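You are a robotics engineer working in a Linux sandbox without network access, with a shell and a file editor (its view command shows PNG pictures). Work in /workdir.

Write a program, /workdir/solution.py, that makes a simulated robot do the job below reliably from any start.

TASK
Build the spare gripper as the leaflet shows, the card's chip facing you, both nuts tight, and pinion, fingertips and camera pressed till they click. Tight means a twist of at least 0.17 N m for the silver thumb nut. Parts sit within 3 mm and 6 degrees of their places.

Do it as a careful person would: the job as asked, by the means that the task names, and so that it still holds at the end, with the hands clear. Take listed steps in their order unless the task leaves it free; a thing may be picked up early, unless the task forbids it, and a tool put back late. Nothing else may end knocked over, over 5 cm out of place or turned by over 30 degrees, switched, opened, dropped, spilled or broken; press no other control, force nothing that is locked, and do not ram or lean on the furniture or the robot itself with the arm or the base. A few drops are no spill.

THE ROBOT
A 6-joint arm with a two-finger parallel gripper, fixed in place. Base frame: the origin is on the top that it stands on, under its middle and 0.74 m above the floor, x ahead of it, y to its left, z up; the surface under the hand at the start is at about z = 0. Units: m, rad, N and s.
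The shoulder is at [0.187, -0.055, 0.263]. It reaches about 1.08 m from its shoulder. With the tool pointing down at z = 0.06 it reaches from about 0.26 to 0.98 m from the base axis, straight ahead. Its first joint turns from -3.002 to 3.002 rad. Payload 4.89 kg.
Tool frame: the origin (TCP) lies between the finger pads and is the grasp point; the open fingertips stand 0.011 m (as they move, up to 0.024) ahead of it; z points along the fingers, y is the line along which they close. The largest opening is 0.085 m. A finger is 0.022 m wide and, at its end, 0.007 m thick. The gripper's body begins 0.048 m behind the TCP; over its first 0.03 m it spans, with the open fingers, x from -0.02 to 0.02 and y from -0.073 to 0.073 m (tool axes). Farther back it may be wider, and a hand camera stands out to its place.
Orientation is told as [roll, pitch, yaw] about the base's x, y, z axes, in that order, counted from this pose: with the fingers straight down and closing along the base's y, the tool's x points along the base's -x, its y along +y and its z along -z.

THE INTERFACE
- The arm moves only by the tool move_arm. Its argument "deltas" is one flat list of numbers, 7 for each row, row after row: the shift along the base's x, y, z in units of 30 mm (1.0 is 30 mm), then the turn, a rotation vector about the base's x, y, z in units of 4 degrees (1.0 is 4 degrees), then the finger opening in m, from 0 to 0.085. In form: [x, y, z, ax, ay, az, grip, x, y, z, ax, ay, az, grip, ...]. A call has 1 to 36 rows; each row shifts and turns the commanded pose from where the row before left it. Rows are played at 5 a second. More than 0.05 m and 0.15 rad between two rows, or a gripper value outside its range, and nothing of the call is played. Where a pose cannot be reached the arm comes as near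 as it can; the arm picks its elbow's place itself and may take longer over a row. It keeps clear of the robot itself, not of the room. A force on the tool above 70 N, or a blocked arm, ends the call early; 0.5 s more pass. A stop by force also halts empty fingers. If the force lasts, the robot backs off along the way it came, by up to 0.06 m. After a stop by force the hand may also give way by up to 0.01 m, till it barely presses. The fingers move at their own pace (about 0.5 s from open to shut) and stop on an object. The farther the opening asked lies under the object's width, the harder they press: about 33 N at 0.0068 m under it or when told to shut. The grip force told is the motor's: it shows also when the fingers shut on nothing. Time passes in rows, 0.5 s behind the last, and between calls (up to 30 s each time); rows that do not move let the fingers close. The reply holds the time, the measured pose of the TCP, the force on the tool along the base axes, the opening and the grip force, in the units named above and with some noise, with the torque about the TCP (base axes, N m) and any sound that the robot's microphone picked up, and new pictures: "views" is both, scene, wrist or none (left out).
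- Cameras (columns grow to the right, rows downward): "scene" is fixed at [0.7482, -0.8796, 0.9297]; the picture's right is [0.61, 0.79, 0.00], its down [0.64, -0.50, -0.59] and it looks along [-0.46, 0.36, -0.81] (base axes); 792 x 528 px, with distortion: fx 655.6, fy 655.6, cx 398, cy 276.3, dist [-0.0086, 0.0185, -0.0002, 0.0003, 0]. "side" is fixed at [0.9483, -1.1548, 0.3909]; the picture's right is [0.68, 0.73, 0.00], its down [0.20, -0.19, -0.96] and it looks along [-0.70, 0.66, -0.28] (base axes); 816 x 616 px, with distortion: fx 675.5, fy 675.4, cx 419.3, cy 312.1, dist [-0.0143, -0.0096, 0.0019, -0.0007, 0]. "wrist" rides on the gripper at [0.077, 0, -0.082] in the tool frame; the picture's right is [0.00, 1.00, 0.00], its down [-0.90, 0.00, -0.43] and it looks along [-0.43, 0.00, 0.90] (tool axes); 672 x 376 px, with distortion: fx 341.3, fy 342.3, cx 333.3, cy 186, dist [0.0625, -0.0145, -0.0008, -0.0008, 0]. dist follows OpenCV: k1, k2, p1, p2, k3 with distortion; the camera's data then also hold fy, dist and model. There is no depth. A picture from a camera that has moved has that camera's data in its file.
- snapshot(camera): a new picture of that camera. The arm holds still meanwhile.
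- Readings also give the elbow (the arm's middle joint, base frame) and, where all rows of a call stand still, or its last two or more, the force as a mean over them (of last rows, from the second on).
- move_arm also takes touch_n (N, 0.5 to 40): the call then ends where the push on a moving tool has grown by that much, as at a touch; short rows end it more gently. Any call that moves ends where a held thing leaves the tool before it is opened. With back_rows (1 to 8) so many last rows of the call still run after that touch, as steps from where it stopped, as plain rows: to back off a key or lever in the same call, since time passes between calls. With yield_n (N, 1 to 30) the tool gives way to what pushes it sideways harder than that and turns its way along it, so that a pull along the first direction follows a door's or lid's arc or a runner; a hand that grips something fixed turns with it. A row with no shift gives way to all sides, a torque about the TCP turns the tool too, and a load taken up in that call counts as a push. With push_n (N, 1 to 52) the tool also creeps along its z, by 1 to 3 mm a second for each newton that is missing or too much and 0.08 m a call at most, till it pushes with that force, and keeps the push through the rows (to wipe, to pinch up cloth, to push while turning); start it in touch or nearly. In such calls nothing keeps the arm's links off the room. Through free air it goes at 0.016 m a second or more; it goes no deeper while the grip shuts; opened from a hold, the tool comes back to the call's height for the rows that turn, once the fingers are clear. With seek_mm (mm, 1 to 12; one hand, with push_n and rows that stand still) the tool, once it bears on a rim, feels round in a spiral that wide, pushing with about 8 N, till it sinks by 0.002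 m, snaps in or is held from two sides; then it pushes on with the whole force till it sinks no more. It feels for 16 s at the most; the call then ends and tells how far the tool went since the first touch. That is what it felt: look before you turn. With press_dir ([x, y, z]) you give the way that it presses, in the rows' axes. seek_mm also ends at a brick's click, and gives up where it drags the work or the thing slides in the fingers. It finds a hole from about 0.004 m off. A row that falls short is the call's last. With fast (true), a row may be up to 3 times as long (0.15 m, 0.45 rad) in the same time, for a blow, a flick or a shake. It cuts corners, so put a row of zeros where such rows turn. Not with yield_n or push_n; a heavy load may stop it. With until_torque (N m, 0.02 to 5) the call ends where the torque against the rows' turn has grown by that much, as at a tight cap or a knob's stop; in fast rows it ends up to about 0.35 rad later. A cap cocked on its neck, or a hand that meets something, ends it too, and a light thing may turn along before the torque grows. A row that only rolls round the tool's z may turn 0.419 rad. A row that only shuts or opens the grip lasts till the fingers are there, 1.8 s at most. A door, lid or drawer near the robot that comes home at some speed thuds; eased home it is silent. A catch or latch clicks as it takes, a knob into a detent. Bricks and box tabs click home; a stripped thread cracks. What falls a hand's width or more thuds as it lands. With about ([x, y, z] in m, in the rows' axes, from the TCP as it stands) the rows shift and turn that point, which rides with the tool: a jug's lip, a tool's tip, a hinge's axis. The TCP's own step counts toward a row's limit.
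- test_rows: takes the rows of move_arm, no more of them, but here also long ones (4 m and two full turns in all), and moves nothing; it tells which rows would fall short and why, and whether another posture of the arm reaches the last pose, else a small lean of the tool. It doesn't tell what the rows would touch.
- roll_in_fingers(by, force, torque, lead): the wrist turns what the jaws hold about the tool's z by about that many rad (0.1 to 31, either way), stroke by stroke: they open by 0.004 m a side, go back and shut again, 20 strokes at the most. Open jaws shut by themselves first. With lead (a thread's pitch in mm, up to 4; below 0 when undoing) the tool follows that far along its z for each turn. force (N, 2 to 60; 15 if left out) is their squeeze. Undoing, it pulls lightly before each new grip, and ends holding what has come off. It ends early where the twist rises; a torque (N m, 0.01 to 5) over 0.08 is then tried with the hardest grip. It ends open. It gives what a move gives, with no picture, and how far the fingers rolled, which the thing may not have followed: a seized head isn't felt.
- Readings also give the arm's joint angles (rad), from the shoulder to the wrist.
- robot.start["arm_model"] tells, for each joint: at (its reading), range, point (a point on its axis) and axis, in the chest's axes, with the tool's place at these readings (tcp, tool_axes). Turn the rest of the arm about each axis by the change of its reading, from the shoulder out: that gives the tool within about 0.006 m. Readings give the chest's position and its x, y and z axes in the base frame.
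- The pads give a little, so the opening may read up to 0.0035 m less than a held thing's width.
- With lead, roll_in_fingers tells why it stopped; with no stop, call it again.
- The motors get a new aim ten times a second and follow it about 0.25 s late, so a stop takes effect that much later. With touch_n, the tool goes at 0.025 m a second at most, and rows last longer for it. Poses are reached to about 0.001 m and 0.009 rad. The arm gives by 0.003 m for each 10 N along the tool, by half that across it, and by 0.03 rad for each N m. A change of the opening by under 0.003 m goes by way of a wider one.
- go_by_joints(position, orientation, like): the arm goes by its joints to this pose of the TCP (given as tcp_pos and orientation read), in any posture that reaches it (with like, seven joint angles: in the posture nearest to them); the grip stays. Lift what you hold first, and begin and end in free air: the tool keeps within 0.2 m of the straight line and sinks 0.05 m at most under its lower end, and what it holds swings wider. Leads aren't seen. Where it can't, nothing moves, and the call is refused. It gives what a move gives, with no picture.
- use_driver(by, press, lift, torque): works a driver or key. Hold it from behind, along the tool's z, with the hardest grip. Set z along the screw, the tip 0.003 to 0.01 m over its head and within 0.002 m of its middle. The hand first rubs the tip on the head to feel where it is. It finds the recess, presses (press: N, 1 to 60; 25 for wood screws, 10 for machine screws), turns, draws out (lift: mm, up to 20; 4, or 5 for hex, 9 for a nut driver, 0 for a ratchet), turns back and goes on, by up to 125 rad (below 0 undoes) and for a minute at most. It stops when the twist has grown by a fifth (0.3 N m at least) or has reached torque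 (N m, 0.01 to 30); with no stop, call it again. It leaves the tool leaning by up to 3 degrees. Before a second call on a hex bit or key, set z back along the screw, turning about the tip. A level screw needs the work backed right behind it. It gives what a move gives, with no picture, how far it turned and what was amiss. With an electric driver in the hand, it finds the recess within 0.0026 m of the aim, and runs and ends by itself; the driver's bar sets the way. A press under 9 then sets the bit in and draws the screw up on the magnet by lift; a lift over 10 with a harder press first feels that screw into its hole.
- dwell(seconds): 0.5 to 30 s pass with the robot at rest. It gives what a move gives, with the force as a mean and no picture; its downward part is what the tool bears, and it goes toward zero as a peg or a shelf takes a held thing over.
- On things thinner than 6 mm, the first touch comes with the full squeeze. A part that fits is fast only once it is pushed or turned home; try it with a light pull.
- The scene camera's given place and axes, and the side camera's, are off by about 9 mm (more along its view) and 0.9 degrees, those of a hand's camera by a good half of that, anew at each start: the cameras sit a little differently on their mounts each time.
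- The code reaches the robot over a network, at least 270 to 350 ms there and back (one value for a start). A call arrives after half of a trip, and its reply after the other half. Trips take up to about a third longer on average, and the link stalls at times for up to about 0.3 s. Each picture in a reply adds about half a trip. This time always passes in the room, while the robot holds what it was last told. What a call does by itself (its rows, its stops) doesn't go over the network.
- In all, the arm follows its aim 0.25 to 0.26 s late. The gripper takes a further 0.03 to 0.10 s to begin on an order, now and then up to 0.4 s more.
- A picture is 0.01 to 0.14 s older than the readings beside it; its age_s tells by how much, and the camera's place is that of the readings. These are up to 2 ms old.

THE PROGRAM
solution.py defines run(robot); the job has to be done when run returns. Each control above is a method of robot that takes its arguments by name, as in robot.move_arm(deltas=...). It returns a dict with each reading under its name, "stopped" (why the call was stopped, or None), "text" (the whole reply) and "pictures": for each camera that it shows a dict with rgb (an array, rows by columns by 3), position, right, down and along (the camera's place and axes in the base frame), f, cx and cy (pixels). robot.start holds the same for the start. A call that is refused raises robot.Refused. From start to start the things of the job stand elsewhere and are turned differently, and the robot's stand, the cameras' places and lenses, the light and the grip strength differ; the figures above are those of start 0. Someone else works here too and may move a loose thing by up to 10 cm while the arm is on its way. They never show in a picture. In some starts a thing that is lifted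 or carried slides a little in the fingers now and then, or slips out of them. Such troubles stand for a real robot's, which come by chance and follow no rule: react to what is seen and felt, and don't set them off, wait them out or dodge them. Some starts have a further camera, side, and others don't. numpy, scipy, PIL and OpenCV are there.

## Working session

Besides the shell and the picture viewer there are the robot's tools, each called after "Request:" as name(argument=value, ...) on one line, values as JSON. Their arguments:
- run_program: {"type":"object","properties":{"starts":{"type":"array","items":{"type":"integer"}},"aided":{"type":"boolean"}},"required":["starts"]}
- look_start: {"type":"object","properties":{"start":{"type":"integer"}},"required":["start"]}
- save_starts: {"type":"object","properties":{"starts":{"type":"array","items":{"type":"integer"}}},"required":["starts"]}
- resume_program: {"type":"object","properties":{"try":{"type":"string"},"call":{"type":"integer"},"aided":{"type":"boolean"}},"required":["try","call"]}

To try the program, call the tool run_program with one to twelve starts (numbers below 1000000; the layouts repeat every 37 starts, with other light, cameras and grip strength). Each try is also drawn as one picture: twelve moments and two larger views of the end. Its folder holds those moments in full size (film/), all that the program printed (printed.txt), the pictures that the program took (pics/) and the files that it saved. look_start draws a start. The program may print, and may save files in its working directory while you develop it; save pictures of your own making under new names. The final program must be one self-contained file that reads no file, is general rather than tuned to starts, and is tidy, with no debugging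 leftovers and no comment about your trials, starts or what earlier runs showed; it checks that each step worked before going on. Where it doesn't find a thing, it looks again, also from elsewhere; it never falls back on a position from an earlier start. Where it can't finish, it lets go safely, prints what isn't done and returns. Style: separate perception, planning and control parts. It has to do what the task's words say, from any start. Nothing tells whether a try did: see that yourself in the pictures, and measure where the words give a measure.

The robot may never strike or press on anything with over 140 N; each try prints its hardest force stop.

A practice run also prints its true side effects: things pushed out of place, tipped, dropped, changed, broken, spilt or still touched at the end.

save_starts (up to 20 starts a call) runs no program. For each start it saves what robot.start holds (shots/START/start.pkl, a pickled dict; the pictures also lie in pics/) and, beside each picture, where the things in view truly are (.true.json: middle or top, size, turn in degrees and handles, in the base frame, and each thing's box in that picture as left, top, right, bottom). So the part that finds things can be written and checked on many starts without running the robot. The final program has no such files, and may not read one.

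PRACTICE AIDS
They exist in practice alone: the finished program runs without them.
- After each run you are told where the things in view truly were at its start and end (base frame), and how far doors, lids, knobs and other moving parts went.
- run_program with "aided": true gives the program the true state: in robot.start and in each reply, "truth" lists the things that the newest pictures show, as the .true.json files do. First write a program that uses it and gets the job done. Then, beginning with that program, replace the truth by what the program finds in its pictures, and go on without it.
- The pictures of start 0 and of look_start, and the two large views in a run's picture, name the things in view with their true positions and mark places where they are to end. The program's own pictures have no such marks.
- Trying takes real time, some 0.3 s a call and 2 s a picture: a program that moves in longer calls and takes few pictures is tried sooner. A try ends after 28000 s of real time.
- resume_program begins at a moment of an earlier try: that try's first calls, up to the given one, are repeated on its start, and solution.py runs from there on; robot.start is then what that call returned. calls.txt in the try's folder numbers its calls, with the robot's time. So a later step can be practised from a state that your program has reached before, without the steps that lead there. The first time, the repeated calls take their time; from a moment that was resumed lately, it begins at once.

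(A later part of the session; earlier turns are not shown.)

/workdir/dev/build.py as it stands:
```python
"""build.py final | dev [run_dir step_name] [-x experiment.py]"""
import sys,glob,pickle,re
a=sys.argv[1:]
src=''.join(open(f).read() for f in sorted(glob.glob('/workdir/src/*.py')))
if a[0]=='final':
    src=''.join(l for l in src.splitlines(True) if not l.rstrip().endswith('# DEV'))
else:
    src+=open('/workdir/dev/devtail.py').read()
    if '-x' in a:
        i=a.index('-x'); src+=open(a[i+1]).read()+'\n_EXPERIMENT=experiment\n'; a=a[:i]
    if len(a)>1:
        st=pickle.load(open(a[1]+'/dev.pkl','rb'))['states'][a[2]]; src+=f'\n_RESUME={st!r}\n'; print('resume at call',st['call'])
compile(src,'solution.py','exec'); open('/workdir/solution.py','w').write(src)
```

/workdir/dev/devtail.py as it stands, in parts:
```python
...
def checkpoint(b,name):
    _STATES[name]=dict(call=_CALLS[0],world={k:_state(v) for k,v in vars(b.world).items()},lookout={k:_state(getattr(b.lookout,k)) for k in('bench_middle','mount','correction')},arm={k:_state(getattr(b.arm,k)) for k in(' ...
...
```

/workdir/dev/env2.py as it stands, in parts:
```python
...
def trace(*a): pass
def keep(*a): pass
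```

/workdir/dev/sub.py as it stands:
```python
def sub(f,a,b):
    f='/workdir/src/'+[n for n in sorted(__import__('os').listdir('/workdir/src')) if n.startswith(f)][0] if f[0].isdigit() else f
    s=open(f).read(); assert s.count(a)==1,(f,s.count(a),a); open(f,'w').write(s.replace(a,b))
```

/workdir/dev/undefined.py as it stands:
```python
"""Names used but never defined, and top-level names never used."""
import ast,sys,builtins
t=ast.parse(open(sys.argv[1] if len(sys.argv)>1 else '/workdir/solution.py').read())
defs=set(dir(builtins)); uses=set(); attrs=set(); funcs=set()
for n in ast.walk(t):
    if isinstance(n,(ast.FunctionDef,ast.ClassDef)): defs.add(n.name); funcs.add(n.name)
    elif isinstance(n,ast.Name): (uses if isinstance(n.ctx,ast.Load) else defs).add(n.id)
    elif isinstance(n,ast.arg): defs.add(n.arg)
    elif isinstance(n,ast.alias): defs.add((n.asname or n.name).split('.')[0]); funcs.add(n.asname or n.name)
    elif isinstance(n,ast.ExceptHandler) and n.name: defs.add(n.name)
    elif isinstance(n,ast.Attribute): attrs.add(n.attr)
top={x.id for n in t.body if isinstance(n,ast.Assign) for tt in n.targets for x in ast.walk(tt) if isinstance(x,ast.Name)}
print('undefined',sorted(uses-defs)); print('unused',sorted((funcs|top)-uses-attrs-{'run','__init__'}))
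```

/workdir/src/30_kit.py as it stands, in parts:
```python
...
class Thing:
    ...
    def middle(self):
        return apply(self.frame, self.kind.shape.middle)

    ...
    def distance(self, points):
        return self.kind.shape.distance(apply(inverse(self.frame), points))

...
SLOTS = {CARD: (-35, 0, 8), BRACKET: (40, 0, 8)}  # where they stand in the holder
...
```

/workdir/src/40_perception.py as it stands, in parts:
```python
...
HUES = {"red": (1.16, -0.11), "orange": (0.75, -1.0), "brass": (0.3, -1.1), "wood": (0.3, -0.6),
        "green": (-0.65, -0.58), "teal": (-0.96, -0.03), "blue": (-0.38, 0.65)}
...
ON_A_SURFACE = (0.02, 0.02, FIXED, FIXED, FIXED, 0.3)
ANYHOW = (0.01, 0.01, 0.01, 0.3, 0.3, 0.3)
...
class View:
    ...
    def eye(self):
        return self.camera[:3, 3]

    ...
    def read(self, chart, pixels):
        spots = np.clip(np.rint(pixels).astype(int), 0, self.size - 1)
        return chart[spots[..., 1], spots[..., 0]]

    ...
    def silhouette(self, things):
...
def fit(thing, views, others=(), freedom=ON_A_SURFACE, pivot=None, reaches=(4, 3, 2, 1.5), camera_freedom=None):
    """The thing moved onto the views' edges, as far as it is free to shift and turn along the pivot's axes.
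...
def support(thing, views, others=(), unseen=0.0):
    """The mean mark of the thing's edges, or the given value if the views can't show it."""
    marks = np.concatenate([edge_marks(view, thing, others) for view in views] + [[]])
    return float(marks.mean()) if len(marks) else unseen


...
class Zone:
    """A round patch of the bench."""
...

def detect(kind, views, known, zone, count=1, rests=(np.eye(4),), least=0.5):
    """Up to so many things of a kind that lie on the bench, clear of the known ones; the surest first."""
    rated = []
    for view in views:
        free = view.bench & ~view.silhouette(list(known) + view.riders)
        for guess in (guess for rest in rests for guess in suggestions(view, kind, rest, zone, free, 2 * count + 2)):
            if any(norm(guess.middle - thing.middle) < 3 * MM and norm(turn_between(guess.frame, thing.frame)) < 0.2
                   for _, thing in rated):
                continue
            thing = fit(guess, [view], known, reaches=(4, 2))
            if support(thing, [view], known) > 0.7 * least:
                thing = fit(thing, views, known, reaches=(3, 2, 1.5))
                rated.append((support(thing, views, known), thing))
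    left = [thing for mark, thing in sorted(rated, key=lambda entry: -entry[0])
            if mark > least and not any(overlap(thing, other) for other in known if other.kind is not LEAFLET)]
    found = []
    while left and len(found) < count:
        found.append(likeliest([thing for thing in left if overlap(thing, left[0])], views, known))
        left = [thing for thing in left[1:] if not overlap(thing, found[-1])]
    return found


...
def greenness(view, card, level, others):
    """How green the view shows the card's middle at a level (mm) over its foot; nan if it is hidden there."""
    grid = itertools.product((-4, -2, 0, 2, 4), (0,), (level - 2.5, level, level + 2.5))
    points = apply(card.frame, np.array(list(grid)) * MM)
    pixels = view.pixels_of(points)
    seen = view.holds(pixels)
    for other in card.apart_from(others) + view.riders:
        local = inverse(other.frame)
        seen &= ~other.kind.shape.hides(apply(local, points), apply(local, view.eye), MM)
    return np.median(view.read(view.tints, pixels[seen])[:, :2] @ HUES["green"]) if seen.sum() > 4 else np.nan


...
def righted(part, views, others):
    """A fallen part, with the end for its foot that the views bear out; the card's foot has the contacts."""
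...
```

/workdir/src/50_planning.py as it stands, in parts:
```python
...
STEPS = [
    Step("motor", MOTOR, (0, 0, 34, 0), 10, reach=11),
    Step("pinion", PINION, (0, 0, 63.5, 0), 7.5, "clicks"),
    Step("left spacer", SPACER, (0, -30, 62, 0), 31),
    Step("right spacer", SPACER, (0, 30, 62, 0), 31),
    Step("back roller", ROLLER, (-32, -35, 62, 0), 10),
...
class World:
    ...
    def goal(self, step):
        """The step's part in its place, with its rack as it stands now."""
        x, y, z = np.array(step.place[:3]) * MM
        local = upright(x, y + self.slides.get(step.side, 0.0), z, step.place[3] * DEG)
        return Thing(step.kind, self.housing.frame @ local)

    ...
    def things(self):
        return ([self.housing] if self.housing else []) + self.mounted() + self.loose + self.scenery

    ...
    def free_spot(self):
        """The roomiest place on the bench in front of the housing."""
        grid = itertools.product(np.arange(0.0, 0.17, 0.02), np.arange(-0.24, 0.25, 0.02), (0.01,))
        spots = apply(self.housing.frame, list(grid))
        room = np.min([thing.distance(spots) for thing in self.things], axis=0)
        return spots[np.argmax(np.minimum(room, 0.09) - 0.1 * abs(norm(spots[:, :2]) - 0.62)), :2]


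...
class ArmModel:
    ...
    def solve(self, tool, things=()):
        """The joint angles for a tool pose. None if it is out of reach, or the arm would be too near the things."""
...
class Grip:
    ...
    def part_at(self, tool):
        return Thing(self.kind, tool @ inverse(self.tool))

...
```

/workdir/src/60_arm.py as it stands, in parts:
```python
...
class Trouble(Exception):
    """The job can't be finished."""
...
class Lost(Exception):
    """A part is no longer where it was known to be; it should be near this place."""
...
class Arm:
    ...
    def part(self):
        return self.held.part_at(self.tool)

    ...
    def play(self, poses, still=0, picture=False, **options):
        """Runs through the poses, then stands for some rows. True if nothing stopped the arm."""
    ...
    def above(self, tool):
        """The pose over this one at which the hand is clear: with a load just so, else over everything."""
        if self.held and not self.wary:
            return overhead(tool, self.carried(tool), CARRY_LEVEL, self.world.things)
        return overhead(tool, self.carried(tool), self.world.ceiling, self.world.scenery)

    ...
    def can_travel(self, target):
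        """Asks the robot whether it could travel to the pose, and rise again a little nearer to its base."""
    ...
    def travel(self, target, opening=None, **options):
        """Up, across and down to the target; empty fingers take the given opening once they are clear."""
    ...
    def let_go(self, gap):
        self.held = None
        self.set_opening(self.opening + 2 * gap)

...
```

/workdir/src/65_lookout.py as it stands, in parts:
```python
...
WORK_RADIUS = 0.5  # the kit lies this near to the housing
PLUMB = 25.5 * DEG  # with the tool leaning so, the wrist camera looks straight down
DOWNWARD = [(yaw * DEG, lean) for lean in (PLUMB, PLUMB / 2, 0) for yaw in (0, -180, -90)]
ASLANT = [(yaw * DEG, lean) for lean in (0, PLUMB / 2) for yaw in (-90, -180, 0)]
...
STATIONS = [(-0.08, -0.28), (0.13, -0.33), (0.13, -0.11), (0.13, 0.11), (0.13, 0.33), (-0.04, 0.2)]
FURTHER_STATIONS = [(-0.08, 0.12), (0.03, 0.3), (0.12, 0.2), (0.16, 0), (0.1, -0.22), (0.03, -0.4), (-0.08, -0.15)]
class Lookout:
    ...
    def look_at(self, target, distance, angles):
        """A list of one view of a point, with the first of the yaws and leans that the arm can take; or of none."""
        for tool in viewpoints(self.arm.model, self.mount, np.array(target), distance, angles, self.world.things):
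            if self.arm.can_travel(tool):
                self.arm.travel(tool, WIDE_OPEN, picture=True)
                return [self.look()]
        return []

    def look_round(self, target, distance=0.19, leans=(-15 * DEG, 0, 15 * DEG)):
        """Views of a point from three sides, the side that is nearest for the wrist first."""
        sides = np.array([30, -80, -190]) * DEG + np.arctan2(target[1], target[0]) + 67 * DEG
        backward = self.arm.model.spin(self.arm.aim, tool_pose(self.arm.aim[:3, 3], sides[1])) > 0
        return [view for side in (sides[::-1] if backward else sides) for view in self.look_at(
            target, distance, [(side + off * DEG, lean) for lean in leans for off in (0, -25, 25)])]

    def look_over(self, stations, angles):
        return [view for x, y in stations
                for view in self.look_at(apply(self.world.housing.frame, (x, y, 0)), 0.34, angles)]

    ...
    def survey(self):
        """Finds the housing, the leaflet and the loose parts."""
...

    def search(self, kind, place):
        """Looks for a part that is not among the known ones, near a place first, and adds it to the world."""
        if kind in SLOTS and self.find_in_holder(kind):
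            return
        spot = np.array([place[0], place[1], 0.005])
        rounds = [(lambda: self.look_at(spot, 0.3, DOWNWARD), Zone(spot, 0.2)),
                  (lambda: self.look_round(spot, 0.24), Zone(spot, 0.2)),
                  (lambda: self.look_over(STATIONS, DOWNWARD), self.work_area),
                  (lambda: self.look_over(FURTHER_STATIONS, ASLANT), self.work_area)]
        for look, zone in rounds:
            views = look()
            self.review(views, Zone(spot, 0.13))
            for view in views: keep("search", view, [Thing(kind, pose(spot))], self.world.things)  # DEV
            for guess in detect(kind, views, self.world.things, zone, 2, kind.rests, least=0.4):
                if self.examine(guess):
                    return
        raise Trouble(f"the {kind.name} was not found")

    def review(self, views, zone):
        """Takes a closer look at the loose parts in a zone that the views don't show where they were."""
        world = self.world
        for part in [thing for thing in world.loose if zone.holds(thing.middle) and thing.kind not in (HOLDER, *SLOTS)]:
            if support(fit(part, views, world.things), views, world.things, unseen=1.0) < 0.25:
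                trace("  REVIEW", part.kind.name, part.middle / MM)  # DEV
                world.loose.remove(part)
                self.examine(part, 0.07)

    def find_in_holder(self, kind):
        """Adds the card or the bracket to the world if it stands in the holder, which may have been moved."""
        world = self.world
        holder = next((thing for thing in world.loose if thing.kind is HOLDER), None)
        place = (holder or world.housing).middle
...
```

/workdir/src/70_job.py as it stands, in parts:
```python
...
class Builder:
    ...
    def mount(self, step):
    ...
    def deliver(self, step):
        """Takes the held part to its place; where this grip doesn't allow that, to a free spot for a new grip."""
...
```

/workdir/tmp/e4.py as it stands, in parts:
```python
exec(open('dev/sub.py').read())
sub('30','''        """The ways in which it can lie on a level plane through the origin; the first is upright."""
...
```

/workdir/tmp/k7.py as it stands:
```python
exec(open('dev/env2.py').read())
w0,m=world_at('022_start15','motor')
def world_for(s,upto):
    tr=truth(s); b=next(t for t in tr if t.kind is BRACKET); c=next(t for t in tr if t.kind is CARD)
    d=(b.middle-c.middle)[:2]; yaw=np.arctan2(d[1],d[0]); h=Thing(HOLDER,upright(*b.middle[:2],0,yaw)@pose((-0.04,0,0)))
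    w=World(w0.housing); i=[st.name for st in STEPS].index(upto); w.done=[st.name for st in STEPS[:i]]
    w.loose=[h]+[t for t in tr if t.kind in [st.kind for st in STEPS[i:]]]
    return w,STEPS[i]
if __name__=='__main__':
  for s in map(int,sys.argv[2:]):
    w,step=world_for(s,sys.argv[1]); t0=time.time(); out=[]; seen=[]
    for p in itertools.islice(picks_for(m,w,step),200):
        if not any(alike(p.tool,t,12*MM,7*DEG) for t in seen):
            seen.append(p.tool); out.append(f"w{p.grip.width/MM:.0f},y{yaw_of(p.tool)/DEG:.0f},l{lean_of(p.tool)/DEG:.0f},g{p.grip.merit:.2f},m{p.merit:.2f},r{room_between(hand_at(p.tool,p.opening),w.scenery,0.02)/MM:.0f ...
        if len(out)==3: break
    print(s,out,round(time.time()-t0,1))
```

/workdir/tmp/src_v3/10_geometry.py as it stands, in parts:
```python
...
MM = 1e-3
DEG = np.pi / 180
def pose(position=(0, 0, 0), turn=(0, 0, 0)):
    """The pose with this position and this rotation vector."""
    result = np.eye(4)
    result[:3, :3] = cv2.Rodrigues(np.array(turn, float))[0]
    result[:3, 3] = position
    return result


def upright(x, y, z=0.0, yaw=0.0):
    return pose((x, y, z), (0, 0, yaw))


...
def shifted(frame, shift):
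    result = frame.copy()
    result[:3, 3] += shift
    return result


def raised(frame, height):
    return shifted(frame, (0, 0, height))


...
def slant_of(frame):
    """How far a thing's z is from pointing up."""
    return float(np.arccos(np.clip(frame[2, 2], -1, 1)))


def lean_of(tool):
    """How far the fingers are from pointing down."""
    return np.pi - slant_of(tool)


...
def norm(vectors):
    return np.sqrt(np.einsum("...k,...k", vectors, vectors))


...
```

```bash
cd /workdir; cat > tmp/e5.py <<'EOF'
exec(open('dev/sub.py').read())
sub('40','''    return np.median(view.read(view.tints, pixels[seen])[:, :2] @ HUES["green"]) if seen.sum() > 4 else np.nan''','''    return -np.median(view.read(view.tints, pixels[seen])[:, 0]) if seen.sum() > 4 else np.nan''')
sub('40','''def detect(kind, views, known, zone, count=1, rests=(np.eye(4),), least=0.5):
    """Up to so many things of a kind that lie on the bench, clear of the known ones; the surest first."""
    rated = []
    for view in views:
        free = view.bench & ~view.silhouette(list(known) + view.riders)''','''def detect(kind, views, known, zone, count=1, rests=(np.eye(4),), least=0.5, askew=False):
    """Up to so many things of a kind, clear of the known ones; the surest first.

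    They lie flat on the bench, unless they may be askew: then also on or against the known things.
    """
    rated = []
    for view in views:
        free = view.bench & ~view.silhouette(view.riders + ([] if askew else list(known)))''')
sub('40','''            if support(thing, [view], known) > 0.7 * least:
                thing = fit(thing, views, known, reaches=(3, 2, 1.5))
''','''            if support(thing, [view], known) > 0.7 * least:
                freedom, reaches = (ANYHOW, (8, 6, 4, 3, 2, 1.5)) if askew else (ON_A_SURFACE, (3, 2, 1.5))
                thing = fit(thing, views, known, freedom, reaches=reaches)
''')
s=open('src/65_lookout.py').read()
i=s.index('    def search(self'); j=s.index('    def review(self')
s=s[:i]+'''    def search(self, kind, place):
        """Looks for a part that is not among the known ones, near a place first, and adds it to the world."""
        spot = np.array([place[0], place[1], 0.005])
        near = Zone(spot, 0.2)
        if not ((kind in SLOTS and self.find_in_holder(kind))
                or self.find_on_bench(kind, self.look_at(spot, 0.3, DOWNWARD), near)
                or self.find_on_bench(kind, self.look_round(spot, 0.24), near)
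                or self.find_askew(kind, spot)
                or self.find_on_bench(kind, self.look_over(STATIONS, DOWNWARD), self.work_area)
                or self.find_on_bench(kind, self.look_over(FURTHER_STATIONS, ASLANT), self.work_area)
                or self.find_askew(kind, self.world.housing.middle)):
            raise Trouble(f"the {kind.name} was not found")

    def find_on_bench(self, kind, views, zone):
        """Adds a part to the world that the views show lying on the bench, in a zone. False if there is none."""
        self.review(views, Zone(zone.middle, 0.13))
        for view in views: keep("search", view, [Thing(kind, pose(zone.middle))], self.world.things)  # DEV
        return any(map(self.examine, detect(kind, views, self.world.things, zone, 2, kind.rests, least=0.4)))

    def find_askew(self, kind, place):
        """Adds a part to the world that lies on or against something near a place. False if there is none."""
        known = self.world.things
        views = self.look_round(np.array([place[0], place[1], 0.05]), 0.22)
        rests = [raised(rest, level * MM) for level in LEDGES for rest in kind.rests]
        found = detect(kind, views, known, Zone(place, 0.12), 1, rests, least=0.45, askew=True)
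        self.world.loose += [righted(part, views, known) for part in found]
        trace("  ASKEW", kind.name, [(t.middle / MM, t.frame[2, :3], support(t, views, known)) for t in found])  # DEV
        for view in views: keep("askew", view, found or [Thing(kind, pose(place))], known)  # DEV
        return bool(found)

'''+s[j:]
open('src/65_lookout.py','w').write(s)
sub('65','''PLUMB = 25.5''','''LEDGES = (5, 34, 48, 62, 72, 82)  # the heights (mm) at which a fallen part can come to lie on the housing
PLUMB = 25.5''')
EOF
python3 tmp/e5.py; cat > dev/ex_drop2.py <<'EOF'
_WHICH={102: 0, 78: 1, 60: 2, 62: 3, 87: 4, 104: 5}
_GROUPS=[['left spacer','right spacer','back roller','cover','left nut','card'],['motor','pinion','bracket','camera','card'],['left rack','right rack','left finger','left fingertip','left end stop'],
         ['left spacer','right spacer','cover','left nut','right nut','card'],['motor','front roller','right end stop','bracket','camera'],['left rack','right rack','right finger','right fingertip','back roller']]
_NEEDS={'pinion':'motor','camera':'bracket','left finger':'left rack','right finger':'right rack','left fingertip':'left finger','right fingertip':'right finger','cover':'right spacer','left nut':'cover','right nut':'cover'}
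_SPARED={'right spacer','left rack'}
def experiment(b):
    arm,w=b.arm,b.world; b.lookout.survey(); checkpoint(b,'motor')
    seed=int(abs(w.loose[0].middle[0])*1e5); rng=np.random.default_rng(seed)
    tr=arm.robot.start['truth']; tr=tr.get('things',tr) if isinstance(tr,dict) else tr
    cover=[t for t in tr if 'cover' in t['name']][0]
    group=_GROUPS[_WHICH[min(_WHICH,key=lambda k:abs(k-cover['yaw']))]]; dropped=set(_SPARED); deliver=b.deliver
    def dropping(step):
        if step.name in dropped: return deliver(step)
        dropped.add(step.name)
        bench=step.name in('card','right nut')
        for _ in range(60):
            if bench:
                spot=np.array([rng.uniform(0.2,0.45),arm.aim[1,3]+rng.uniform(-0.12,0.12),0.03])
                if min(t.distance(spot[None])[0] for t in w.things)<0.04 or not 0.36<norm(spot[:2])<0.88: continue
                tool=upright(0,0,0,rng.uniform(-0.4,0.4))@arm.aim@pose(turn=(0,rng.choice([-1,1])*rng.uniform(45,60)*DEG,0))
            else:
                spot=w.goal(step).middle+np.r_[rng.uniform(-0.03,0.03,2),0]
                tool=upright(0,0,0,rng.uniform(-0.4,0.4))@arm.aim
            tool=arm.above(shifted(tool,spot-arm.held.part_at(tool).middle))
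            if lean_of(tool)<61*DEG and arm.model.solve(tool,w.things) is not None and arm.can_travel(tool): break
        else: return deliver(step)
        arm.travel(tool); place=arm.part.middle; trace('DROP',step.name,place/MM,slant_of(arm.part.frame)/DEG)
        arm.let_go(8*MM); arm.play([],still=5); raise Lost(place)
    b.deliver=dropping
    for step in STEPS:
        if step.name not in group or (step.name in _NEEDS and _NEEDS[step.name] not in w.done): continue
        try: b.mount(step)
        except (Trouble,Hindered) as e:
            trace('FAILED',step.name,e); print('FAILED',step.name,e); b.missing=None
            try:
                if arm.held: arm.travel(arm.above(shifted(arm.aim,np.r_[w.free_spot(),0]-arm.aim[:3,3]))); arm.let_go(8*MM)
            except (Lost,Hindered): arm.held=None
    print(w.done)
EOF
export OMP_NUM_THREADS=1 OPENBLAS_NUM_THREADS=1; python3 dev/build.py final; python3 dev/undefined.py; for s in motor pinion "left rack" cover bracket card "left finger" "left fingertip"; do echo "== $s"; timeout 200 python3 tmp/k7.py "$s" 0 3 15; done
```

```text
undefined []
unused []
== motor
0 ['w25,y-79,l0,g0.96,m0.50,r20,q86', 'w25,y-64,l0,g0.96,m0.50,r20,q86', 'w25,y-94,l0,g0.96,m0.50,r20,q86'] 2.1
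3 ['w25,y-72,l0,g0.96,m0.50,r20,q72', 'w25,y-57,l0,g0.96,m0.50,r20,q72', 'w25,y-87,l0,g0.96,m0.50,r20,q72'] 0.9
15 ['w25,y-76,l0,g0.96,m0.50,r20,q88', 'w25,y-61,l0,g0.96,m0.50,r20,q88', 'w25,y-91,l0,g0.96,m0.50,r20,q88'] 2.3
== pinion
0 ['w24,y-76,l0,g0.79,m0.50,r20,q62', 'w24,y-61,l0,g0.79,m0.50,r20,q62', 'w24,y-91,l0,g0.79,m0.50,r20,q62'] 2.0
3 ['w24,y-65,l0,g0.79,m0.50,r20,q87', 'w24,y-80,l0,g0.79,m0.50,r20,q87', 'w24,y-50,l0,g0.79,m0.50,r20,q87'] 2.0
15 ['w24,y-71,l0,g0.79,m0.50,r20,q79', 'w24,y-56,l0,g0.79,m0.50,r20,q79', 'w24,y-86,l0,g0.79,m0.50,r20,q79'] 1.9
== left rack
0 ['w12,y2,l0,g1.10,m0.45,r20,q51', 'w12,y2,l0,g1.10,m0.45,r20,q70', 'w12,y-178,l0,g1.10,m0.45,r20,q70'] 0.9
3 ['w12,y-18,l0,g1.10,m0.47,r20,q58', 'w12,y-179,l0,g1.10,m0.46,r20,q54', 'w12,y1,l0,g1.10,m0.44,r20,q54'] 0.7
15 ['w12,y-5,l0,g1.10,m0.46,r20,q64', 'w12,y-171,l0,g1.10,m0.46,r20,q79', 'w12,y9,l0,g1.10,m0.44,r20,q79'] 0.7
== cover
0 ['w56,y-104,l0,g0.67,m0.50,r20,q76', 'w56,y76,l0,g0.67,m0.35,r20,q76', 'w56,y-104,l0,g0.22,m0.50,r20,q73'] 0.9
3 ['w56,y-88,l0,g0.67,m0.50,r20,q68', 'w56,y-88,l0,g0.22,m0.50,r20,q64', 'w56,y-88,l0,g0.22,m0.50,r20,q71'] 0.7
15 ['w56,y-83,l0,g0.67,m0.50,r20,q80', 'w56,y-83,l0,g0.22,m0.50,r20,q77', 'w56,y-83,l0,g0.22,m0.50,r20,q84'] 0.7
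== bracket
0 ['w17,y-86,l0,g1.10,m0.50,r20,q151', 'w17,y94,l0,g1.10,m0.33,r20,q151', 'w28,y-176,l0,g0.80,m0.46,r20,q151'] 1.8
3 ['w17,y-86,l10,g1.10,m0.34,r4,q154', 'w28,y4,l10,g0.80,m0.46,r14,q158', 'w28,y-176,l10,g0.80,m0.45,r14,q158'] 1.2
15 ['w28,y19,l40,g0.29,m0.26,r3,q155', 'w28,y-161,l40,g0.29,m0.22,r3,q155', 'w28,y19,l50,g0.31,m0.18,r1,q150'] 7.6
== card
0 ['w36,y-176,l0,g1.10,m0.46,r20,q140', 'w36,y4,l0,g1.10,m0.44,r20,q140', 'w36,y-176,l10,g0.99,m0.47,r20,q141'] 2.0
3 ['w36,y-176,l0,g1.10,m0.46,r20,q150', 'w36,y4,l0,g1.10,m0.45,r20,q150', 'w36,y-176,l10,g0.99,m0.46,r20,q152'] 1.0
15 ['w36,y-161,l0,g0.96,m0.46,r8,q156', 'w36,y19,l0,g0.96,m0.42,r8,q156', 'w36,y-161,l10,g0.99,m0.46,r13,q155'] 1.0
== left finger
0 ['w20,y-70,l0,g1.10,m0.50,r20,q140', 'w20,y-125,l0,g1.10,m0.49,r20,q154', 'w8,y-35,l0,g1.00,m0.49,r20,q153'] 1.3
3 ['w20,y-68,l0,g1.10,m0.50,r20,q155', 'w20,y-122,l0,g1.10,m0.49,r20,q145', 'w8,y-32,l0,g1.00,m0.49,r20,q145'] 0.8
15 ['w20,y-102,l0,g1.10,m0.50,r20,q148', 'w8,y-12,l0,g1.00,m0.47,r20,q147', 'w8,y168,l0,g1.00,m0.42,r20,q147'] 1.2
== left fingertip
0 ['w16,y1,l0,g1.10,m0.48,r20,q131', 'w22,y-89,l0,g1.00,m0.49,r20,q131', 'w16,y-179,l0,g1.10,m0.41,r20,q131'] 0.9
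3 ['w16,y22,l0,g1.10,m0.46,r20,q136', 'w22,y-68,l0,g1.00,m0.50,r20,q136', 'w16,y-158,l0,g1.10,m0.45,r20,q136'] 0.3
15 ['w16,y-15,l0,g1.10,m0.49,r20,q115', 'w22,y-105,l0,g1.00,m0.49,r20,q115', 'w16,y165,l0,g1.10,m0.39,r20,q115'] 0.5
```

```bash
cd /workdir; cp -r src tmp/src_v4; python3 dev/build.py dev -x dev/ex_drop2.py; python3 -c "import ast;ast.parse(open('solution.py').read())"
```

```text
(no output)
```

Request:
run_program(starts=[21,25,27,28,30,31], aided=true)

```text
start 21: the program ran to its end; ended at 2229 s after 676 calls; force stops 0; side effects: none; picture: runs/026_start21/film.png
truly, at the start (base frame, m): gear motor middle [0.405, -0.591, 0.019], turned 66.0 degrees; teal cover plate middle [0.33, -0.63, 0.004], turned 102.0 degrees; blue spacer middle [0.394, -0.657, 0.006], turned 116.0 degrees; steel roller middle [0.228, -0.872, 0.005], turned 91.0 degrees; red end stop middle [0.429, -0.205, 0.007], turned 113.0 degrees; toothed rack middle [0.295, -0.791, 0.016], turned 91.0 degrees; orange finger middle [0.236, -0.357, 0.037], turned 111.0 degrees; blue spacer middle [0.37, -0.865, 0.006], turned 93.0 degrees; steel roller middle [0.385, -0.811, 0.005], turned 111.0 degrees; red end stop middle [0.309, -0.052, 0.007], turned 123.0 degrees; toothed rack middle [0.194, -0.687, 0.016], turned 112.0 degrees; orange finger middle [0.229, -0.265, 0.037], turned 79.0 degrees; green circuit card middle [0.129, -0.396, 0.031], turned 77.0 degrees; camera bracket middle [0.145, -0.323, 0.045], turned 77.0 degrees; brass pinion middle [0.457, -0.734, 0.005], turned 95.0 degrees; rubber fingertip middle [0.422, -0.454, 0.012], turned 72.0 degrees
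truly, at the end (base frame, m): gear motor middle [0.461, -0.661, 0.019], turned 86.0 degrees; teal cover plate middle [0.228, -0.427, 0.045], turned 104.0 degrees; blue spacer middle [0.27, -0.459, 0.068], turned 3.0 degrees; steel roller middle [0.238, -0.525, 0.067], turned 136.0 degrees; red end stop middle [0.429, -0.205, 0.007], turned 113.0 degrees; toothed rack middle [0.295, -0.791, 0.016], turned 91.0 degrees; orange finger middle [0.236, -0.357, 0.037], turned 111.0 degrees; blue spacer middle [0.271, -0.52, 0.068], turned 78.0 degrees; steel roller middle [0.239, -0.551, 0.013], turned 102.0 degrees; red end stop middle [0.309, -0.052, 0.007], turned 123.0 degrees; toothed rack middle [0.194, -0.687, 0.016], turned 112.0 degrees; orange finger middle [0.229, -0.265, 0.037], turned 79.0 degrees; green circuit card middle [0.43, -0.57, 0.002], turned -150.0 degrees; camera bracket middle [0.145, -0.323, 0.045], turned 77.0 degrees; brass pinion middle [0.457, -0.734, 0.005], turned 95.0 degrees; rubber fingertip middle [0.422, -0.454, 0.012], turned 72.0 degrees
FAILED cover the cover was not found
FAILED card the card would not go into its place
['left spacer', 'right spacer', 'back roller']

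start 25: the program ran to its end; ended at 2055 s after 612 calls; force stops 0; side effects: none; picture: runs/026_start25/film.png
truly, at the start (base frame, m): gear motor middle [0.341, -0.61, 0.019], turned 79.0 degrees; teal cover plate middle [0.329, -0.729, 0.004], turned 78.0 degrees; blue spacer middle [0.458, -0.742, 0.006], turned 54.0 degrees; steel roller middle [0.259, -0.795, 0.005], turned 89.0 degrees; red end stop middle [0.473, -0.224, 0.007], turned 64.0 degrees; toothed rack middle [0.241, -0.685, 0.016], turned 78.0 degrees; orange finger middle [0.303, -0.376, 0.037], turned 101.0 degrees; blue spacer middle [0.447, -0.887, 0.006], turned 98.0 degrees; steel roller middle [0.329, -0.828, 0.005], turned 81.0 degrees; red end stop middle [0.372, -0.121, 0.007], turned 86.0 degrees; toothed rack middle [0.137, -0.73, 0.016], turned 107.0 degrees; orange finger middle [0.227, -0.242, 0.037], turned 62.0 degrees; green circuit card middle [0.146, -0.353, 0.031], turned 100.0 degrees; camera bracket middle [0.132, -0.279, 0.045], turned 100.0 degrees; brass pinion middle [0.427, -0.698, 0.005], turned 70.0 degrees; rubber fingertip middle [0.395, -0.36, 0.012], turned 57.0 degrees
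truly, at the end (base frame, m): gear motor middle [0.264, -0.485, 0.055], turned -170.0 degrees; teal cover plate middle [0.329, -0.729, 0.004], turned 78.0 degrees; blue spacer middle [0.458, -0.742, 0.006], turned 54.0 degrees; steel roller middle [0.259, -0.795, 0.005], turned 89.0 degrees; red end stop middle [0.473, -0.224, 0.007], turned 64.0 degrees; toothed rack middle [0.241, -0.685, 0.016], turned 78.0 degrees; orange finger middle [0.303, -0.376, 0.037], turned 101.0 degrees; blue spacer middle [0.447, -0.887, 0.006], turned 98.0 degrees; steel roller middle [0.329, -0.828, 0.005], turned 81.0 degrees; red end stop middle [0.372, -0.121, 0.007], turned 86.0 degrees; toothed rack middle [0.137, -0.73, 0.016], turned 107.0 degrees; orange finger middle [0.227, -0.242, 0.037], turned 62.0 degrees; green circuit card middle [0.43, -0.57, 0.002], turned 30.0 degrees; camera bracket middle [0.346, -0.481, 0.037], turned 90.0 degrees; brass pinion middle [0.427, -0.698, 0.005], turned 70.0 degrees; rubber fingertip middle [0.395, -0.36, 0.012], turned 57.0 degrees
FAILED motor the motor was not found
FAILED bracket the bracket was not found
FAILED card the card would not go into its place
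[]

start 27: the program ran to its end; ended at 1131 s after 294 calls; force stops 0; side effects: none; picture: runs/026_start27/film.png
truly, at the start (base frame, m): gear motor middle [0.378, -0.599, 0.019], turned 129.0 degrees; teal cover plate middle [0.344, -0.74, 0.004], turned 60.0 degrees; blue spacer middle [0.427, -0.653, 0.006], turned 122.0 degrees; steel roller middle [0.302, -0.865, 0.005], turned 113.0 degrees; red end stop middle [0.431, -0.215, 0.007], turned 96.0 degrees; toothed rack middle [0.252, -0.697, 0.016], turned 96.0 degrees; orange finger middle [0.244, -0.364, 0.037], turned 100.0 degrees; blue spacer middle [0.434, -0.774, 0.006], turned 70.0 degrees; steel roller middle [0.346, -0.921, 0.005], turned 82.0 degrees; red end stop middle [0.323, -0.106, 0.007], turned 99.0 degrees; toothed rack middle [0.137, -0.685, 0.016], turned 106.0 degrees; orange finger middle [0.274, -0.279, 0.037], turned 68.0 degrees; green circuit card middle [0.169, -0.383, 0.031], turned 85.0 degrees; camera bracket middle [0.174, -0.308, 0.045], turned 85.0 degrees; brass pinion middle [0.452, -0.734, 0.005], turned 69.0 degrees; rubber fingertip middle [0.306, -0.345, 0.012], turned 119.0 degrees
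truly, at the end (base frame, m): gear motor middle [0.378, -0.599, 0.019], turned 129.0 degrees; teal cover plate middle [0.344, -0.74, 0.004], turned 60.0 degrees; blue spacer middle [0.427, -0.653, 0.006], turned 122.0 degrees; steel roller middle [0.302, -0.865, 0.005], turned 113.0 degrees; red end stop middle [0.27, -0.577, 0.069], turned 16.0 degrees; toothed rack middle [0.264, -0.481, 0.078], turned -90.0 degrees; orange finger middle [0.169, -0.629, 0.013], turned 172.0 degrees; blue spacer middle [0.434, -0.774, 0.006], turned 70.0 degrees; steel roller middle [0.346, -0.921, 0.005], turned 82.0 degrees; red end stop middle [0.323, -0.106, 0.007], turned 99.0 degrees; toothed rack middle [0.276, -0.5, 0.078], turned 90.0 degrees; orange finger middle [0.271, -0.552, 0.114], turned 90.0 degrees; green circuit card middle [0.169, -0.383, 0.031], turned 85.0 degrees; camera bracket middle [0.174, -0.308, 0.045], turned 85.0 degrees; brass pinion middle [0.452, -0.734, 0.005], turned 69.0 degrees; rubber fingertip middle [0.349, -0.635, 0.011], turned -63.0 degrees
['left end stop', 'left rack', 'right rack', 'left finger', 'left fingertip']

start 28: the program ran to its end; ended at 907 s after 243 calls; force stops 0; side effects: none; picture: runs/026_start28/film.png
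truly, at the start (base frame, m): gear motor middle [0.322, -0.618, 0.019], turned 114.0 degrees; teal cover plate middle [0.325, -0.713, 0.004], turned 62.0 degrees; blue spacer middle [0.419, -0.798, 0.006], turned 89.0 degrees; steel roller middle [0.319, -0.795, 0.005], turned 101.0 degrees; red end stop middle [0.442, -0.17, 0.007], turned 73.0 degrees; toothed rack middle [0.246, -0.735, 0.016], turned 90.0 degrees; orange finger middle [0.259, -0.355, 0.037], turned 81.0 degrees; blue spacer middle [0.376, -0.904, 0.006], turned 64.0 degrees; steel roller middle [0.274, -0.868, 0.005], turned 82.0 degrees; red end stop middle [0.311, -0.108, 0.007], turned 108.0 degrees; toothed rack middle [0.11, -0.66, 0.016], turned 93.0 degrees; orange finger middle [0.218, -0.38, 0.037], turned 81.0 degrees; green circuit card middle [0.166, -0.298, 0.031], turned 72.0 degrees; camera bracket middle [0.188, -0.226, 0.045], turned 72.0 degrees; brass pinion middle [0.427, -0.721, 0.005], turned 104.0 degrees; rubber fingertip middle [0.338, -0.373, 0.012], turned 118.0 degrees
truly, at the end (base frame, m): gear motor middle [0.322, -0.618, 0.019], turned 114.0 degrees; teal cover plate middle [0.325, -0.713, 0.004], turned 62.0 degrees; blue spacer middle [0.231, -0.508, 0.041], turned -7.0 degrees; steel roller middle [0.319, -0.795, 0.005], turned 101.0 degrees; red end stop middle [0.442, -0.17, 0.007], turned 73.0 degrees; toothed rack middle [0.246, -0.735, 0.016], turned 90.0 degrees; orange finger middle [0.259, -0.355, 0.037], turned 81.0 degrees; blue spacer middle [0.27, -0.52, 0.068], turned 48.0 degrees; steel roller middle [0.274, -0.868, 0.005], turned 82.0 degrees; red end stop middle [0.311, -0.108, 0.007], turned 108.0 degrees; toothed rack middle [0.11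, -0.66, 0.016], turned 93.0 degrees; orange finger middle [0.218, -0.38, 0.037], turned 81.0 degrees; green circuit card middle [0.223, -0.491, 0.057], turned 91.0 degrees; camera bracket middle [0.188, -0.226, 0.045], turned 72.0 degrees; brass pinion middle [0.427, -0.721, 0.005], turned 104.0 degrees; rubber fingertip middle [0.338, -0.373, 0.012], turned 118.0 degrees
FAILED right spacer the spacer can't be gripped where it lies
FAILED card the card was not found
['left spacer']

start 30: the program ran to its end; ended at 1349 s after 365 calls; force stops 0; side effects: grip stop0 on the floor; picture: runs/026_start30/film.png
truly, at the start (base frame, m): gear motor middle [0.405, -0.623, 0.019], turned 119.0 degrees; teal cover plate middle [0.341, -0.657, 0.004], turned 87.0 degrees; blue spacer middle [0.457, -0.738, 0.006], turned 99.0 degrees; steel roller middle [0.348, -0.815, 0.005], turned 129.0 degrees; red end stop middle [0.414, -0.179, 0.007], turned 110.0 degrees; toothed rack middle [0.248, -0.717, 0.016], turned 82.0 degrees; orange finger middle [0.347, -0.384, 0.037], turned 57.0 degrees; blue spacer middle [0.417, -0.76, 0.006], turned 51.0 degrees; steel roller middle [0.325, -0.765, 0.005], turned 113.0 degrees; red end stop middle [0.39, -0.08, 0.007], turned 58.0 degrees; toothed rack middle [0.1, -0.756, 0.016], turned 108.0 degrees; orange finger middle [0.313, -0.202, 0.037], turned 96.0 degrees; green circuit card middle [0.192, -0.299, 0.031], turned 87.0 degrees; camera bracket middle [0.195, -0.224, 0.045], turned 87.0 degrees; brass pinion middle [0.457, -0.632, 0.005], turned 117.0 degrees; rubber fingertip middle [0.317, -0.32, 0.012], turned 65.0 degrees
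truly, at the end (base frame, m): gear motor middle [0.302, -0.5, 0.05], turned -104.0 degrees; teal cover plate middle [0.341, -0.657, 0.004], turned 87.0 degrees; blue spacer middle [0.457, -0.738, 0.006], turned 99.0 degrees; steel roller middle [0.296, -0.477, 0.042], turned -55.0 degrees; red end stop middle [0.993, 0.875, -0.733], turned -147.0 degrees; toothed rack middle [0.188, -0.737, 0.016], turned 74.0 degrees; orange finger middle [0.347, -0.384, 0.037], turned 57.0 degrees; blue spacer middle [0.417, -0.76, 0.006], turned 51.0 degrees; steel roller middle [0.302, -0.455, 0.067], turned 144.0 degrees; red end stop middle [0.39, -0.08, 0.007], turned 58.0 degrees; toothed rack middle [0.1, -0.756, 0.016], turned 108.0 degrees; orange finger middle [0.313, -0.202, 0.037], turned 96.0 degrees; green circuit card middle [0.191, -0.299, 0.031], turned 87.0 degrees; camera bracket middle [0.326, -0.49, 0.07], turned 90.0 degrees; brass pinion middle [0.457, -0.632, 0.005], turned 117.0 degrees; rubber fingertip middle [0.317, -0.32, 0.012], turned 65.0 degrees
FAILED motor the motor can't be gripped where it lies
FAILED right end stop the end stop was not found
['front roller', 'bracket', 'camera']

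start 31: the program ran to its end; ended at 1045 s after 292 calls; force stops 0; side effects: none; picture: runs/026_start31/film.png
truly, at the start (base frame, m): gear motor middle [0.422, -0.648, 0.019], turned 72.0 degrees; teal cover plate middle [0.331, -0.735, 0.004], turned 104.0 degrees; blue spacer middle [0.316, -0.863, 0.006], turned 81.0 degrees; steel roller middle [0.248, -0.831, 0.005], turned 63.0 degrees; red end stop middle [0.297, -0.164, 0.007], turned 80.0 degrees; toothed rack middle [0.253, -0.719, 0.016], turned 95.0 degrees; orange finger middle [0.242, -0.353, 0.037], turned 116.0 degrees; blue spacer middle [0.362, -0.844, 0.006], turned 67.0 degrees; steel roller middle [0.222, -0.913, 0.005], turned 127.0 degrees; red end stop middle [0.473, -0.155, 0.007], turned 110.0 degrees; toothed rack middle [0.155, -0.739, 0.016], turned 81.0 degrees; orange finger middle [0.261, -0.283, 0.037], turned 62.0 degrees; green circuit card middle [0.151, -0.409, 0.031], turned 90.0 degrees; camera bracket middle [0.15, -0.334, 0.045], turned 90.0 degrees; brass pinion middle [0.359, -0.603, 0.005], turned 101.0 degrees; rubber fingertip middle [0.397, -0.374, 0.012], turned 101.0 degrees
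truly, at the end (base frame, m): gear motor middle [0.423, -0.649, 0.019], turned 71.0 degrees; teal cover plate middle [0.331, -0.735, 0.004], turned 104.0 degrees; blue spacer middle [0.316, -0.863, 0.006], turned 81.0 degrees; steel roller middle [0.069, -0.502, 0.008], turned 24.0 degrees; red end stop middle [0.297, -0.164, 0.007], turned 80.0 degrees; toothed rack middle [0.264, -0.48, 0.078], turned -91.0 degrees; orange finger middle [0.271, -0.428, 0.114], turned -90.0 degrees; blue spacer middle [0.362, -0.844, 0.006], turned 67.0 degrees; steel roller middle [0.238, -0.525, 0.067], turned 173.0 degrees; red end stop middle [0.473, -0.155, 0.007], turned 110.0 degrees; toothed rack middle [0.276, -0.499, 0.078], turned 90.0 degrees; orange finger middle [0.287, -0.356, 0.013], turned 49.0 degrees; green circuit card middle [0.151, -0.409, 0.031], turned 90.0 degrees; camera bracket middle [0.15, -0.334, 0.045], turned 90.0 degrees; brass pinion middle [0.358, -0.603, 0.005], turned 101.0 degrees; rubber fingertip middle [0.309, -0.187, 0.011], turned -125.0 degrees
['back roller', 'left rack', 'right rack', 'right finger', 'right fingertip']
```

```bash
cd /workdir; for s in 21 25; do echo "=== $s"; grep -v "sight\|  > \|closed" runs/026_start$s/trace.txt | cut -c1-170 | awk 'NR>2' | head -90; done
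```

```text
=== 21
  32 left spacer pick [394.6 -657.2 5.7] w 13.70 yaw -134.99 lean 0.00 0.71 0.48
  41 DROP left spacer [289.2 -541.1 109.7] 179.79
  43 LOST [289.2 -541.1 109.7]
  45   REVIEW motor [404.7 -591.2 18.2]
  53   examine motor [404.7 -591.2 18.2] [-0.00 -0.00 1.0] []
  66   ASKEW spacer []
  89   examine spacer [81.3 -606.1 6.7] [-1.00 0.00 -0.00] [[[81.6 -606.4 6.7] [-1.00 -0.00 0.00] 0.80]]
  90 left spacer pick [370.3 -864.8 5.7] w 13.70 yaw -75.00 lean 10.00 0.84 0.50
 101   put goal [-0.00 -0.00 1.0] yaw -90.00 lean 10.20 0.23
 109   touch -0.01 [0.80 -0.50 0.20] False
 110   push -0.01 [-0.40 1.9 7.8] False
 116   placed [0.64 0.04 0.56] 0.85 1 False
 117 right spacer pick [81.6 -606.4 6.7] w 13.70 yaw -144.31 lean 30.00 0.31 0.48
 125   put BENCH [0.00 0.00 1.0] yaw -90.00 lean 59.92 0.50
 132 LOST [430.1 -550.1 11.7]
 145   examine spacer [428.6 -550.7 5.7] [0.00 0.00 1.0] [[[428.4 -550.8 5.7] [-0.00 0.00 1.0] 0.89]]
 146 right spacer pick [428.4 -550.8 5.7] w 13.70 yaw -74.97 lean 0.00 0.71 0.50
 156   put goal [0.00 -0.00 -1.0] yaw -90.00 lean 0.23 0.26
 164   touch 0.10 [-1.3 -1.0 0.70] False
 165   push 0.09 [-0.23 2.2 8.0] False
 169   placed [0.30 0.32 -0.21] 0.88 1 False
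 170 back roller pick [384.8 -811.7 4.1] w 15.60 yaw -74.95 lean 0.00 0.73 0.50
 178 DROP back roller [232.6 -552.1 81.8] 0.21
 180 LOST [232.6 -552.1 81.8]
 190   examine roller [240.8 -567.7 7.7] [-1.0 0.00 0.00] []
 200   examine roller [299.0 -643.0 7.7] [-1.0 -0.00 -0.00] []
 214   examine roller [323.4 -580.7 7.7] [-1.0 -0.00 -0.00] [[[298.9 -564.6 7.7] [-1.0 -0.00 0.00] 0.52]]
 215 back roller pick [228.5 -872.0 4.2] w 15.60 yaw -89.97 lean 0.00 0.73 0.50
 223   put goal [-0.00 0.00 1.0] yaw -45.00 lean 0.17 0.31
 230   touch -0.03 [0.00 0.30 0.70] False
 231   push -0.03 [-0.17 2.0 7.6] False
 237   placed [0.06 0.42 -0.63] 0.85 1 False
 238 cover pick [330.1 -629.9 3.8] w 55.70 yaw -77.99 lean 0.00 0.67 0.50
 247 DROP cover [265.2 -475.4 107.5] 179.74
 249 LOST [265.2 -475.4 107.5]
 255   placed [0.67 -0.22 0.32] 0.03 3 False
 264   REVIEW roller [298.9 -564.6 7.7]
 271   examine roller [298.9 -564.6 7.7] [-1.0 -0.00 0.00] [[[312.1 -563.9 7.7] [-1.00 0.00 -0.00] 0.51]]
 277   ASKEW cover []
 312   ASKEW cover []
 312 FAILED cover the cover was not found
 313 card pick [129.1 -396.1 30.8] w 35.80 yaw -13.39 lean 0.74 1.10 0.46
 322 DROP card [398.3 -506.3 50.0] 49.26
 324 LOST [398.3 -506.3 50.0]
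 341   in holder card 0.00
 354   examine card [427.3 -500.4 1.5] [0.00 1.00 -0.00] [[[427.0 -500.6 1.5] [0.00 1.0 0.00] 0.82]]
 355 card pick [427.0 -500.6 1.5] w 35.80 yaw -130.56 lean 0.00 0.34 0.47
 363   put BENCH [0.00 1.0 0.00] yaw -60.00 lean 0.00 0.50
 364 LOST [429.5 -571.1 35.6]
 381   in holder card 0.00
 394   examine card [428.8 -564.8 1.5] [-0.00 1.0 0.00] [[[428.5 -565.1 1.5] [-0.00 1.0 0.00] 0.81]]
 395 card pick [428.5 -565.1 1.5] w 35.80 yaw -65.12 lean 0.00 0.34 0.50
 406   put BENCH [0.00 1.0 0.00] yaw -60.00 lean 0.23 0.50
 412 LOST [430.1 -570.1 7.5]
 429   in holder card 0.00
 442   examine card [429.3 -568.3 1.5] [-0.00 1.00 0.00] [[[429.2 -569.1 1.5] [-0.00 1.00 0.00] 0.84]]
 443 card pick [429.2 -569.1 1.5] w 35.80 yaw -59.96 lean 0.00 0.04 0.50
 453   put BENCH [0.00 1.0 0.00] yaw -60.00 lean 0.00 0.50
 459 LOST [430.1 -570.1 7.5]
 476   in holder card 0.00
 489   examine card [429.8 -569.2 1.5] [-0.00 1.00 0.00] [[[429.7 -569.6 1.5] [-0.00 1.0 -0.00] 0.83]]
 490 card pick [429.7 -569.6 1.5] w 35.80 yaw -60.00 lean 10.00 0.27 0.50
 499   put BENCH [0.00 1.0 0.00] yaw -60.00 lean 10.03 0.50
 505 LOST [430.1 -570.1 7.5]
 523   in holder card 0.00
 536   examine card [429.7 -569.5 1.5] [-0.00 1.00 0.00] [[[429.4 -570.1 1.5] [0.00 1.0 -0.00] 0.85]]
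 537 card pick [429.4 -570.1 1.5] w 35.80 yaw -59.64 lean 10.00 0.27 0.50
 546   put BENCH [0.00 1.0 0.00] yaw -60.00 lean 10.03 0.50
 552 LOST [430.1 -570.1 7.5]
 569   in holder card 0.00
 582   examine card [429.8 -568.9 1.5] [-0.00 1.00 0.00] [[[429.8 -569.6 1.5] [-0.00 1.00 0.00] 0.82]]
 583 card pick [429.8 -569.6 1.5] w 35.80 yaw -60.53 lean 10.00 -0.16 0.50
 592   put BENCH [0.00 1.0 0.00] yaw -60.00 lean 10.03 0.50
 598 LOST [430.1 -570.1 7.5]
 616   in holder card 0.00
 629   examine card [430.6 -569.3 1.5] [-0.00 1.00 0.00] [[[430.8 -569.9 1.5] [0.00 1.0 -0.00] 0.81]]
 630 card pick [430.8 -569.9 1.5] w 35.80 yaw -60.26 lean 10.00 -0.16 0.50
 640   put BENCH [0.00 1.0 0.00] yaw -60.00 lean 9.80 0.50
 646 LOST [430.1 -570.1 7.5]
 663   in holder card 0.00
 676   examine card [430.0 -569.1 1.5] [-0.00 1.00 0.00] [[[430.1 -569.8 1.5] [-0.00 1.0 0.00] 0.83]]
 676 FAILED card the card would not go into its place
 676 real time 1827.29 cpu 428.94 rss 460
=== 25
  32 motor pick [341.3 -609.4 18.1] w 24.60 yaw -74.96 lean 0.00 0.96 0.50
  42 DROP motor [274.5 -494.4 123.4] 0.00
  44 LOST [274.5 -494.4 123.4]
  50   placed [-0.06 0.94 -1.1] 0.19 3 False
  65   ASKEW motor []
  99   ASKEW motor []
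  99 FAILED motor the motor was not found
 100 bracket pick [132.2 -278.9 44.3] w 17.00 yaw -81.20 lean 1.20 1.10 0.50
 112 DROP bracket [346.4 -480.8 100.1] 0.28
 114 LOST [346.4 -480.8 100.1]
 123   in holder bracket 0.05
 132   examine bracket [345.4 -487.1 6.7] [0.00 -1.00 0.08] []
 145   ASKEW bracket []
 167   examine bracket [212.7 -495.2 12.2] [-1.00 0.00 0.07] []
 188   examine bracket [214.6 -503.4 12.2] [-1.00 -0.00 0.07] []
 195   ASKEW bracket []
 195 FAILED bracket the bracket was not found
 196 card pick [146.2 -352.5 30.8] w 35.80 yaw -169.64 lean 0.87 0.96 0.47
 205 DROP card [434.9 -308.6 80.3] 58.70
 207 LOST [434.9 -308.6 80.3]
 217   in holder card 0.00
 229   examine card [462.3 -303.6 1.5] [0.00 -1.0 -0.00] [[[462.4 -303.4 1.5] [0.00 -1.0 -0.00] 0.85]]
 230 card pick [462.4 -303.4 1.5] w 35.80 yaw 9.44 lean 0.00 0.20 0.48
 238 LOST [462.5 -303.4 1.5]
 258   in holder card 0.00
 270   examine card [464.2 -310.1 1.5] [-0.00 -1.0 0.00] [[[464.4 -309.7 1.5] [0.00 -1.0 0.00] 0.84]]
 271 card pick [464.4 -309.7 1.5] w 35.80 yaw -171.02 lean 0.00 0.20 0.41
 278 LOST [464.4 -309.7 1.5]
 288   in holder card 0.00
 300   examine card [464.5 -310.1 1.5] [0.00 -1.0 0.00] [[[464.8 -310.1 1.5] [0.00 -1.0 0.00] 0.84]]
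 301 card pick [464.8 -310.1 1.5] w 35.80 yaw 9.25 lean 0.00 -0.10 0.48
 311 LOST [464.8 -310.2 1.5]
 331   in holder card 0.00
 343   examine card [464.6 -310.7 1.5] [0.00 -1.0 0.00] [[[464.6 -310.6 1.5] [0.00 -1.0 -0.00] 0.84]]
 344 card pick [464.6 -310.6 1.5] w 35.80 yaw 9.28 lean 10.00 0.16 0.48
 353   put BENCH [0.00 -1.0 0.00] yaw -60.00 lean 9.91 0.50
 359 LOST [430.2 -569.7 7.5]
 379   in holder card 0.00
 391   examine card [430.6 -568.0 1.5] [0.00 -1.00 0.00] [[[430.9 -568.4 1.5] [-0.00 -1.0 0.00] 0.85]]
 392 card pick [430.9 -568.4 1.5] w 35.80 yaw -60.27 lean 0.00 0.20 0.50
 400 LOST [430.8 -568.4 1.5]
 420   in holder card 0.00
 432   examine card [431.6 -567.9 1.5] [-0.00 -1.0 0.00] [[[431.8 -568.1 1.5] [-0.00 -1.0 0.00] 0.83]]
 433 card pick [431.8 -568.1 1.5] w 35.80 yaw -59.75 lean 10.00 0.16 0.50
 443   put BENCH [0.00 -1.0 0.00] yaw -60.00 lean 9.80 0.50
 449 LOST [430.2 -569.7 7.5]
 469   in holder card 0.00
 481   examine card [429.6 -568.7 1.5] [0.00 -1.00 0.00] [[[430.1 -568.9 1.5] [-0.00 -1.0 -0.00] 0.87]]
 482 card pick [430.1 -568.9 1.5] w 35.80 yaw -60.14 lean 10.00 0.16 0.50
 490   put BENCH [0.00 -1.0 0.00] yaw -60.00 lean 10.08 0.50
 496 LOST [430.2 -569.7 7.5]
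 516   in holder card 0.00
 528   examine card [430.2 -568.7 1.5] [0.00 -1.00 0.00] [[[430.5 -569.2 1.5] [-0.00 -1.0 0.00] 0.85]]
 529 card pick [430.5 -569.2 1.5] w 35.80 yaw -60.10 lean 0.00 -0.25 0.50
 538 LOST [430.5 -569.3 1.5]
 558   in holder card 0.00
 570   examine card [430.2 -569.1 1.5] [0.00 -1.00 0.00] [[[430.4 -569.4 1.5] [-0.00 -1.0 0.00] 0.89]]
 571 card pick [430.4 -569.4 1.5] w 35.80 yaw -59.95 lean 0.00 -0.25 0.50
 580 LOST [430.7 -569.3 1.5]
 600   in holder card 0.00
 612   examine card [430.0 -569.0 1.5] [0.00 -1.00 0.00] [[[430.5 -569.5 1.5] [-0.00 -1.0 0.00] 0.87]]
 612 FAILED card the card would not go into its place
 612 real time 2352.28 cpu 959.87 rss 460
```

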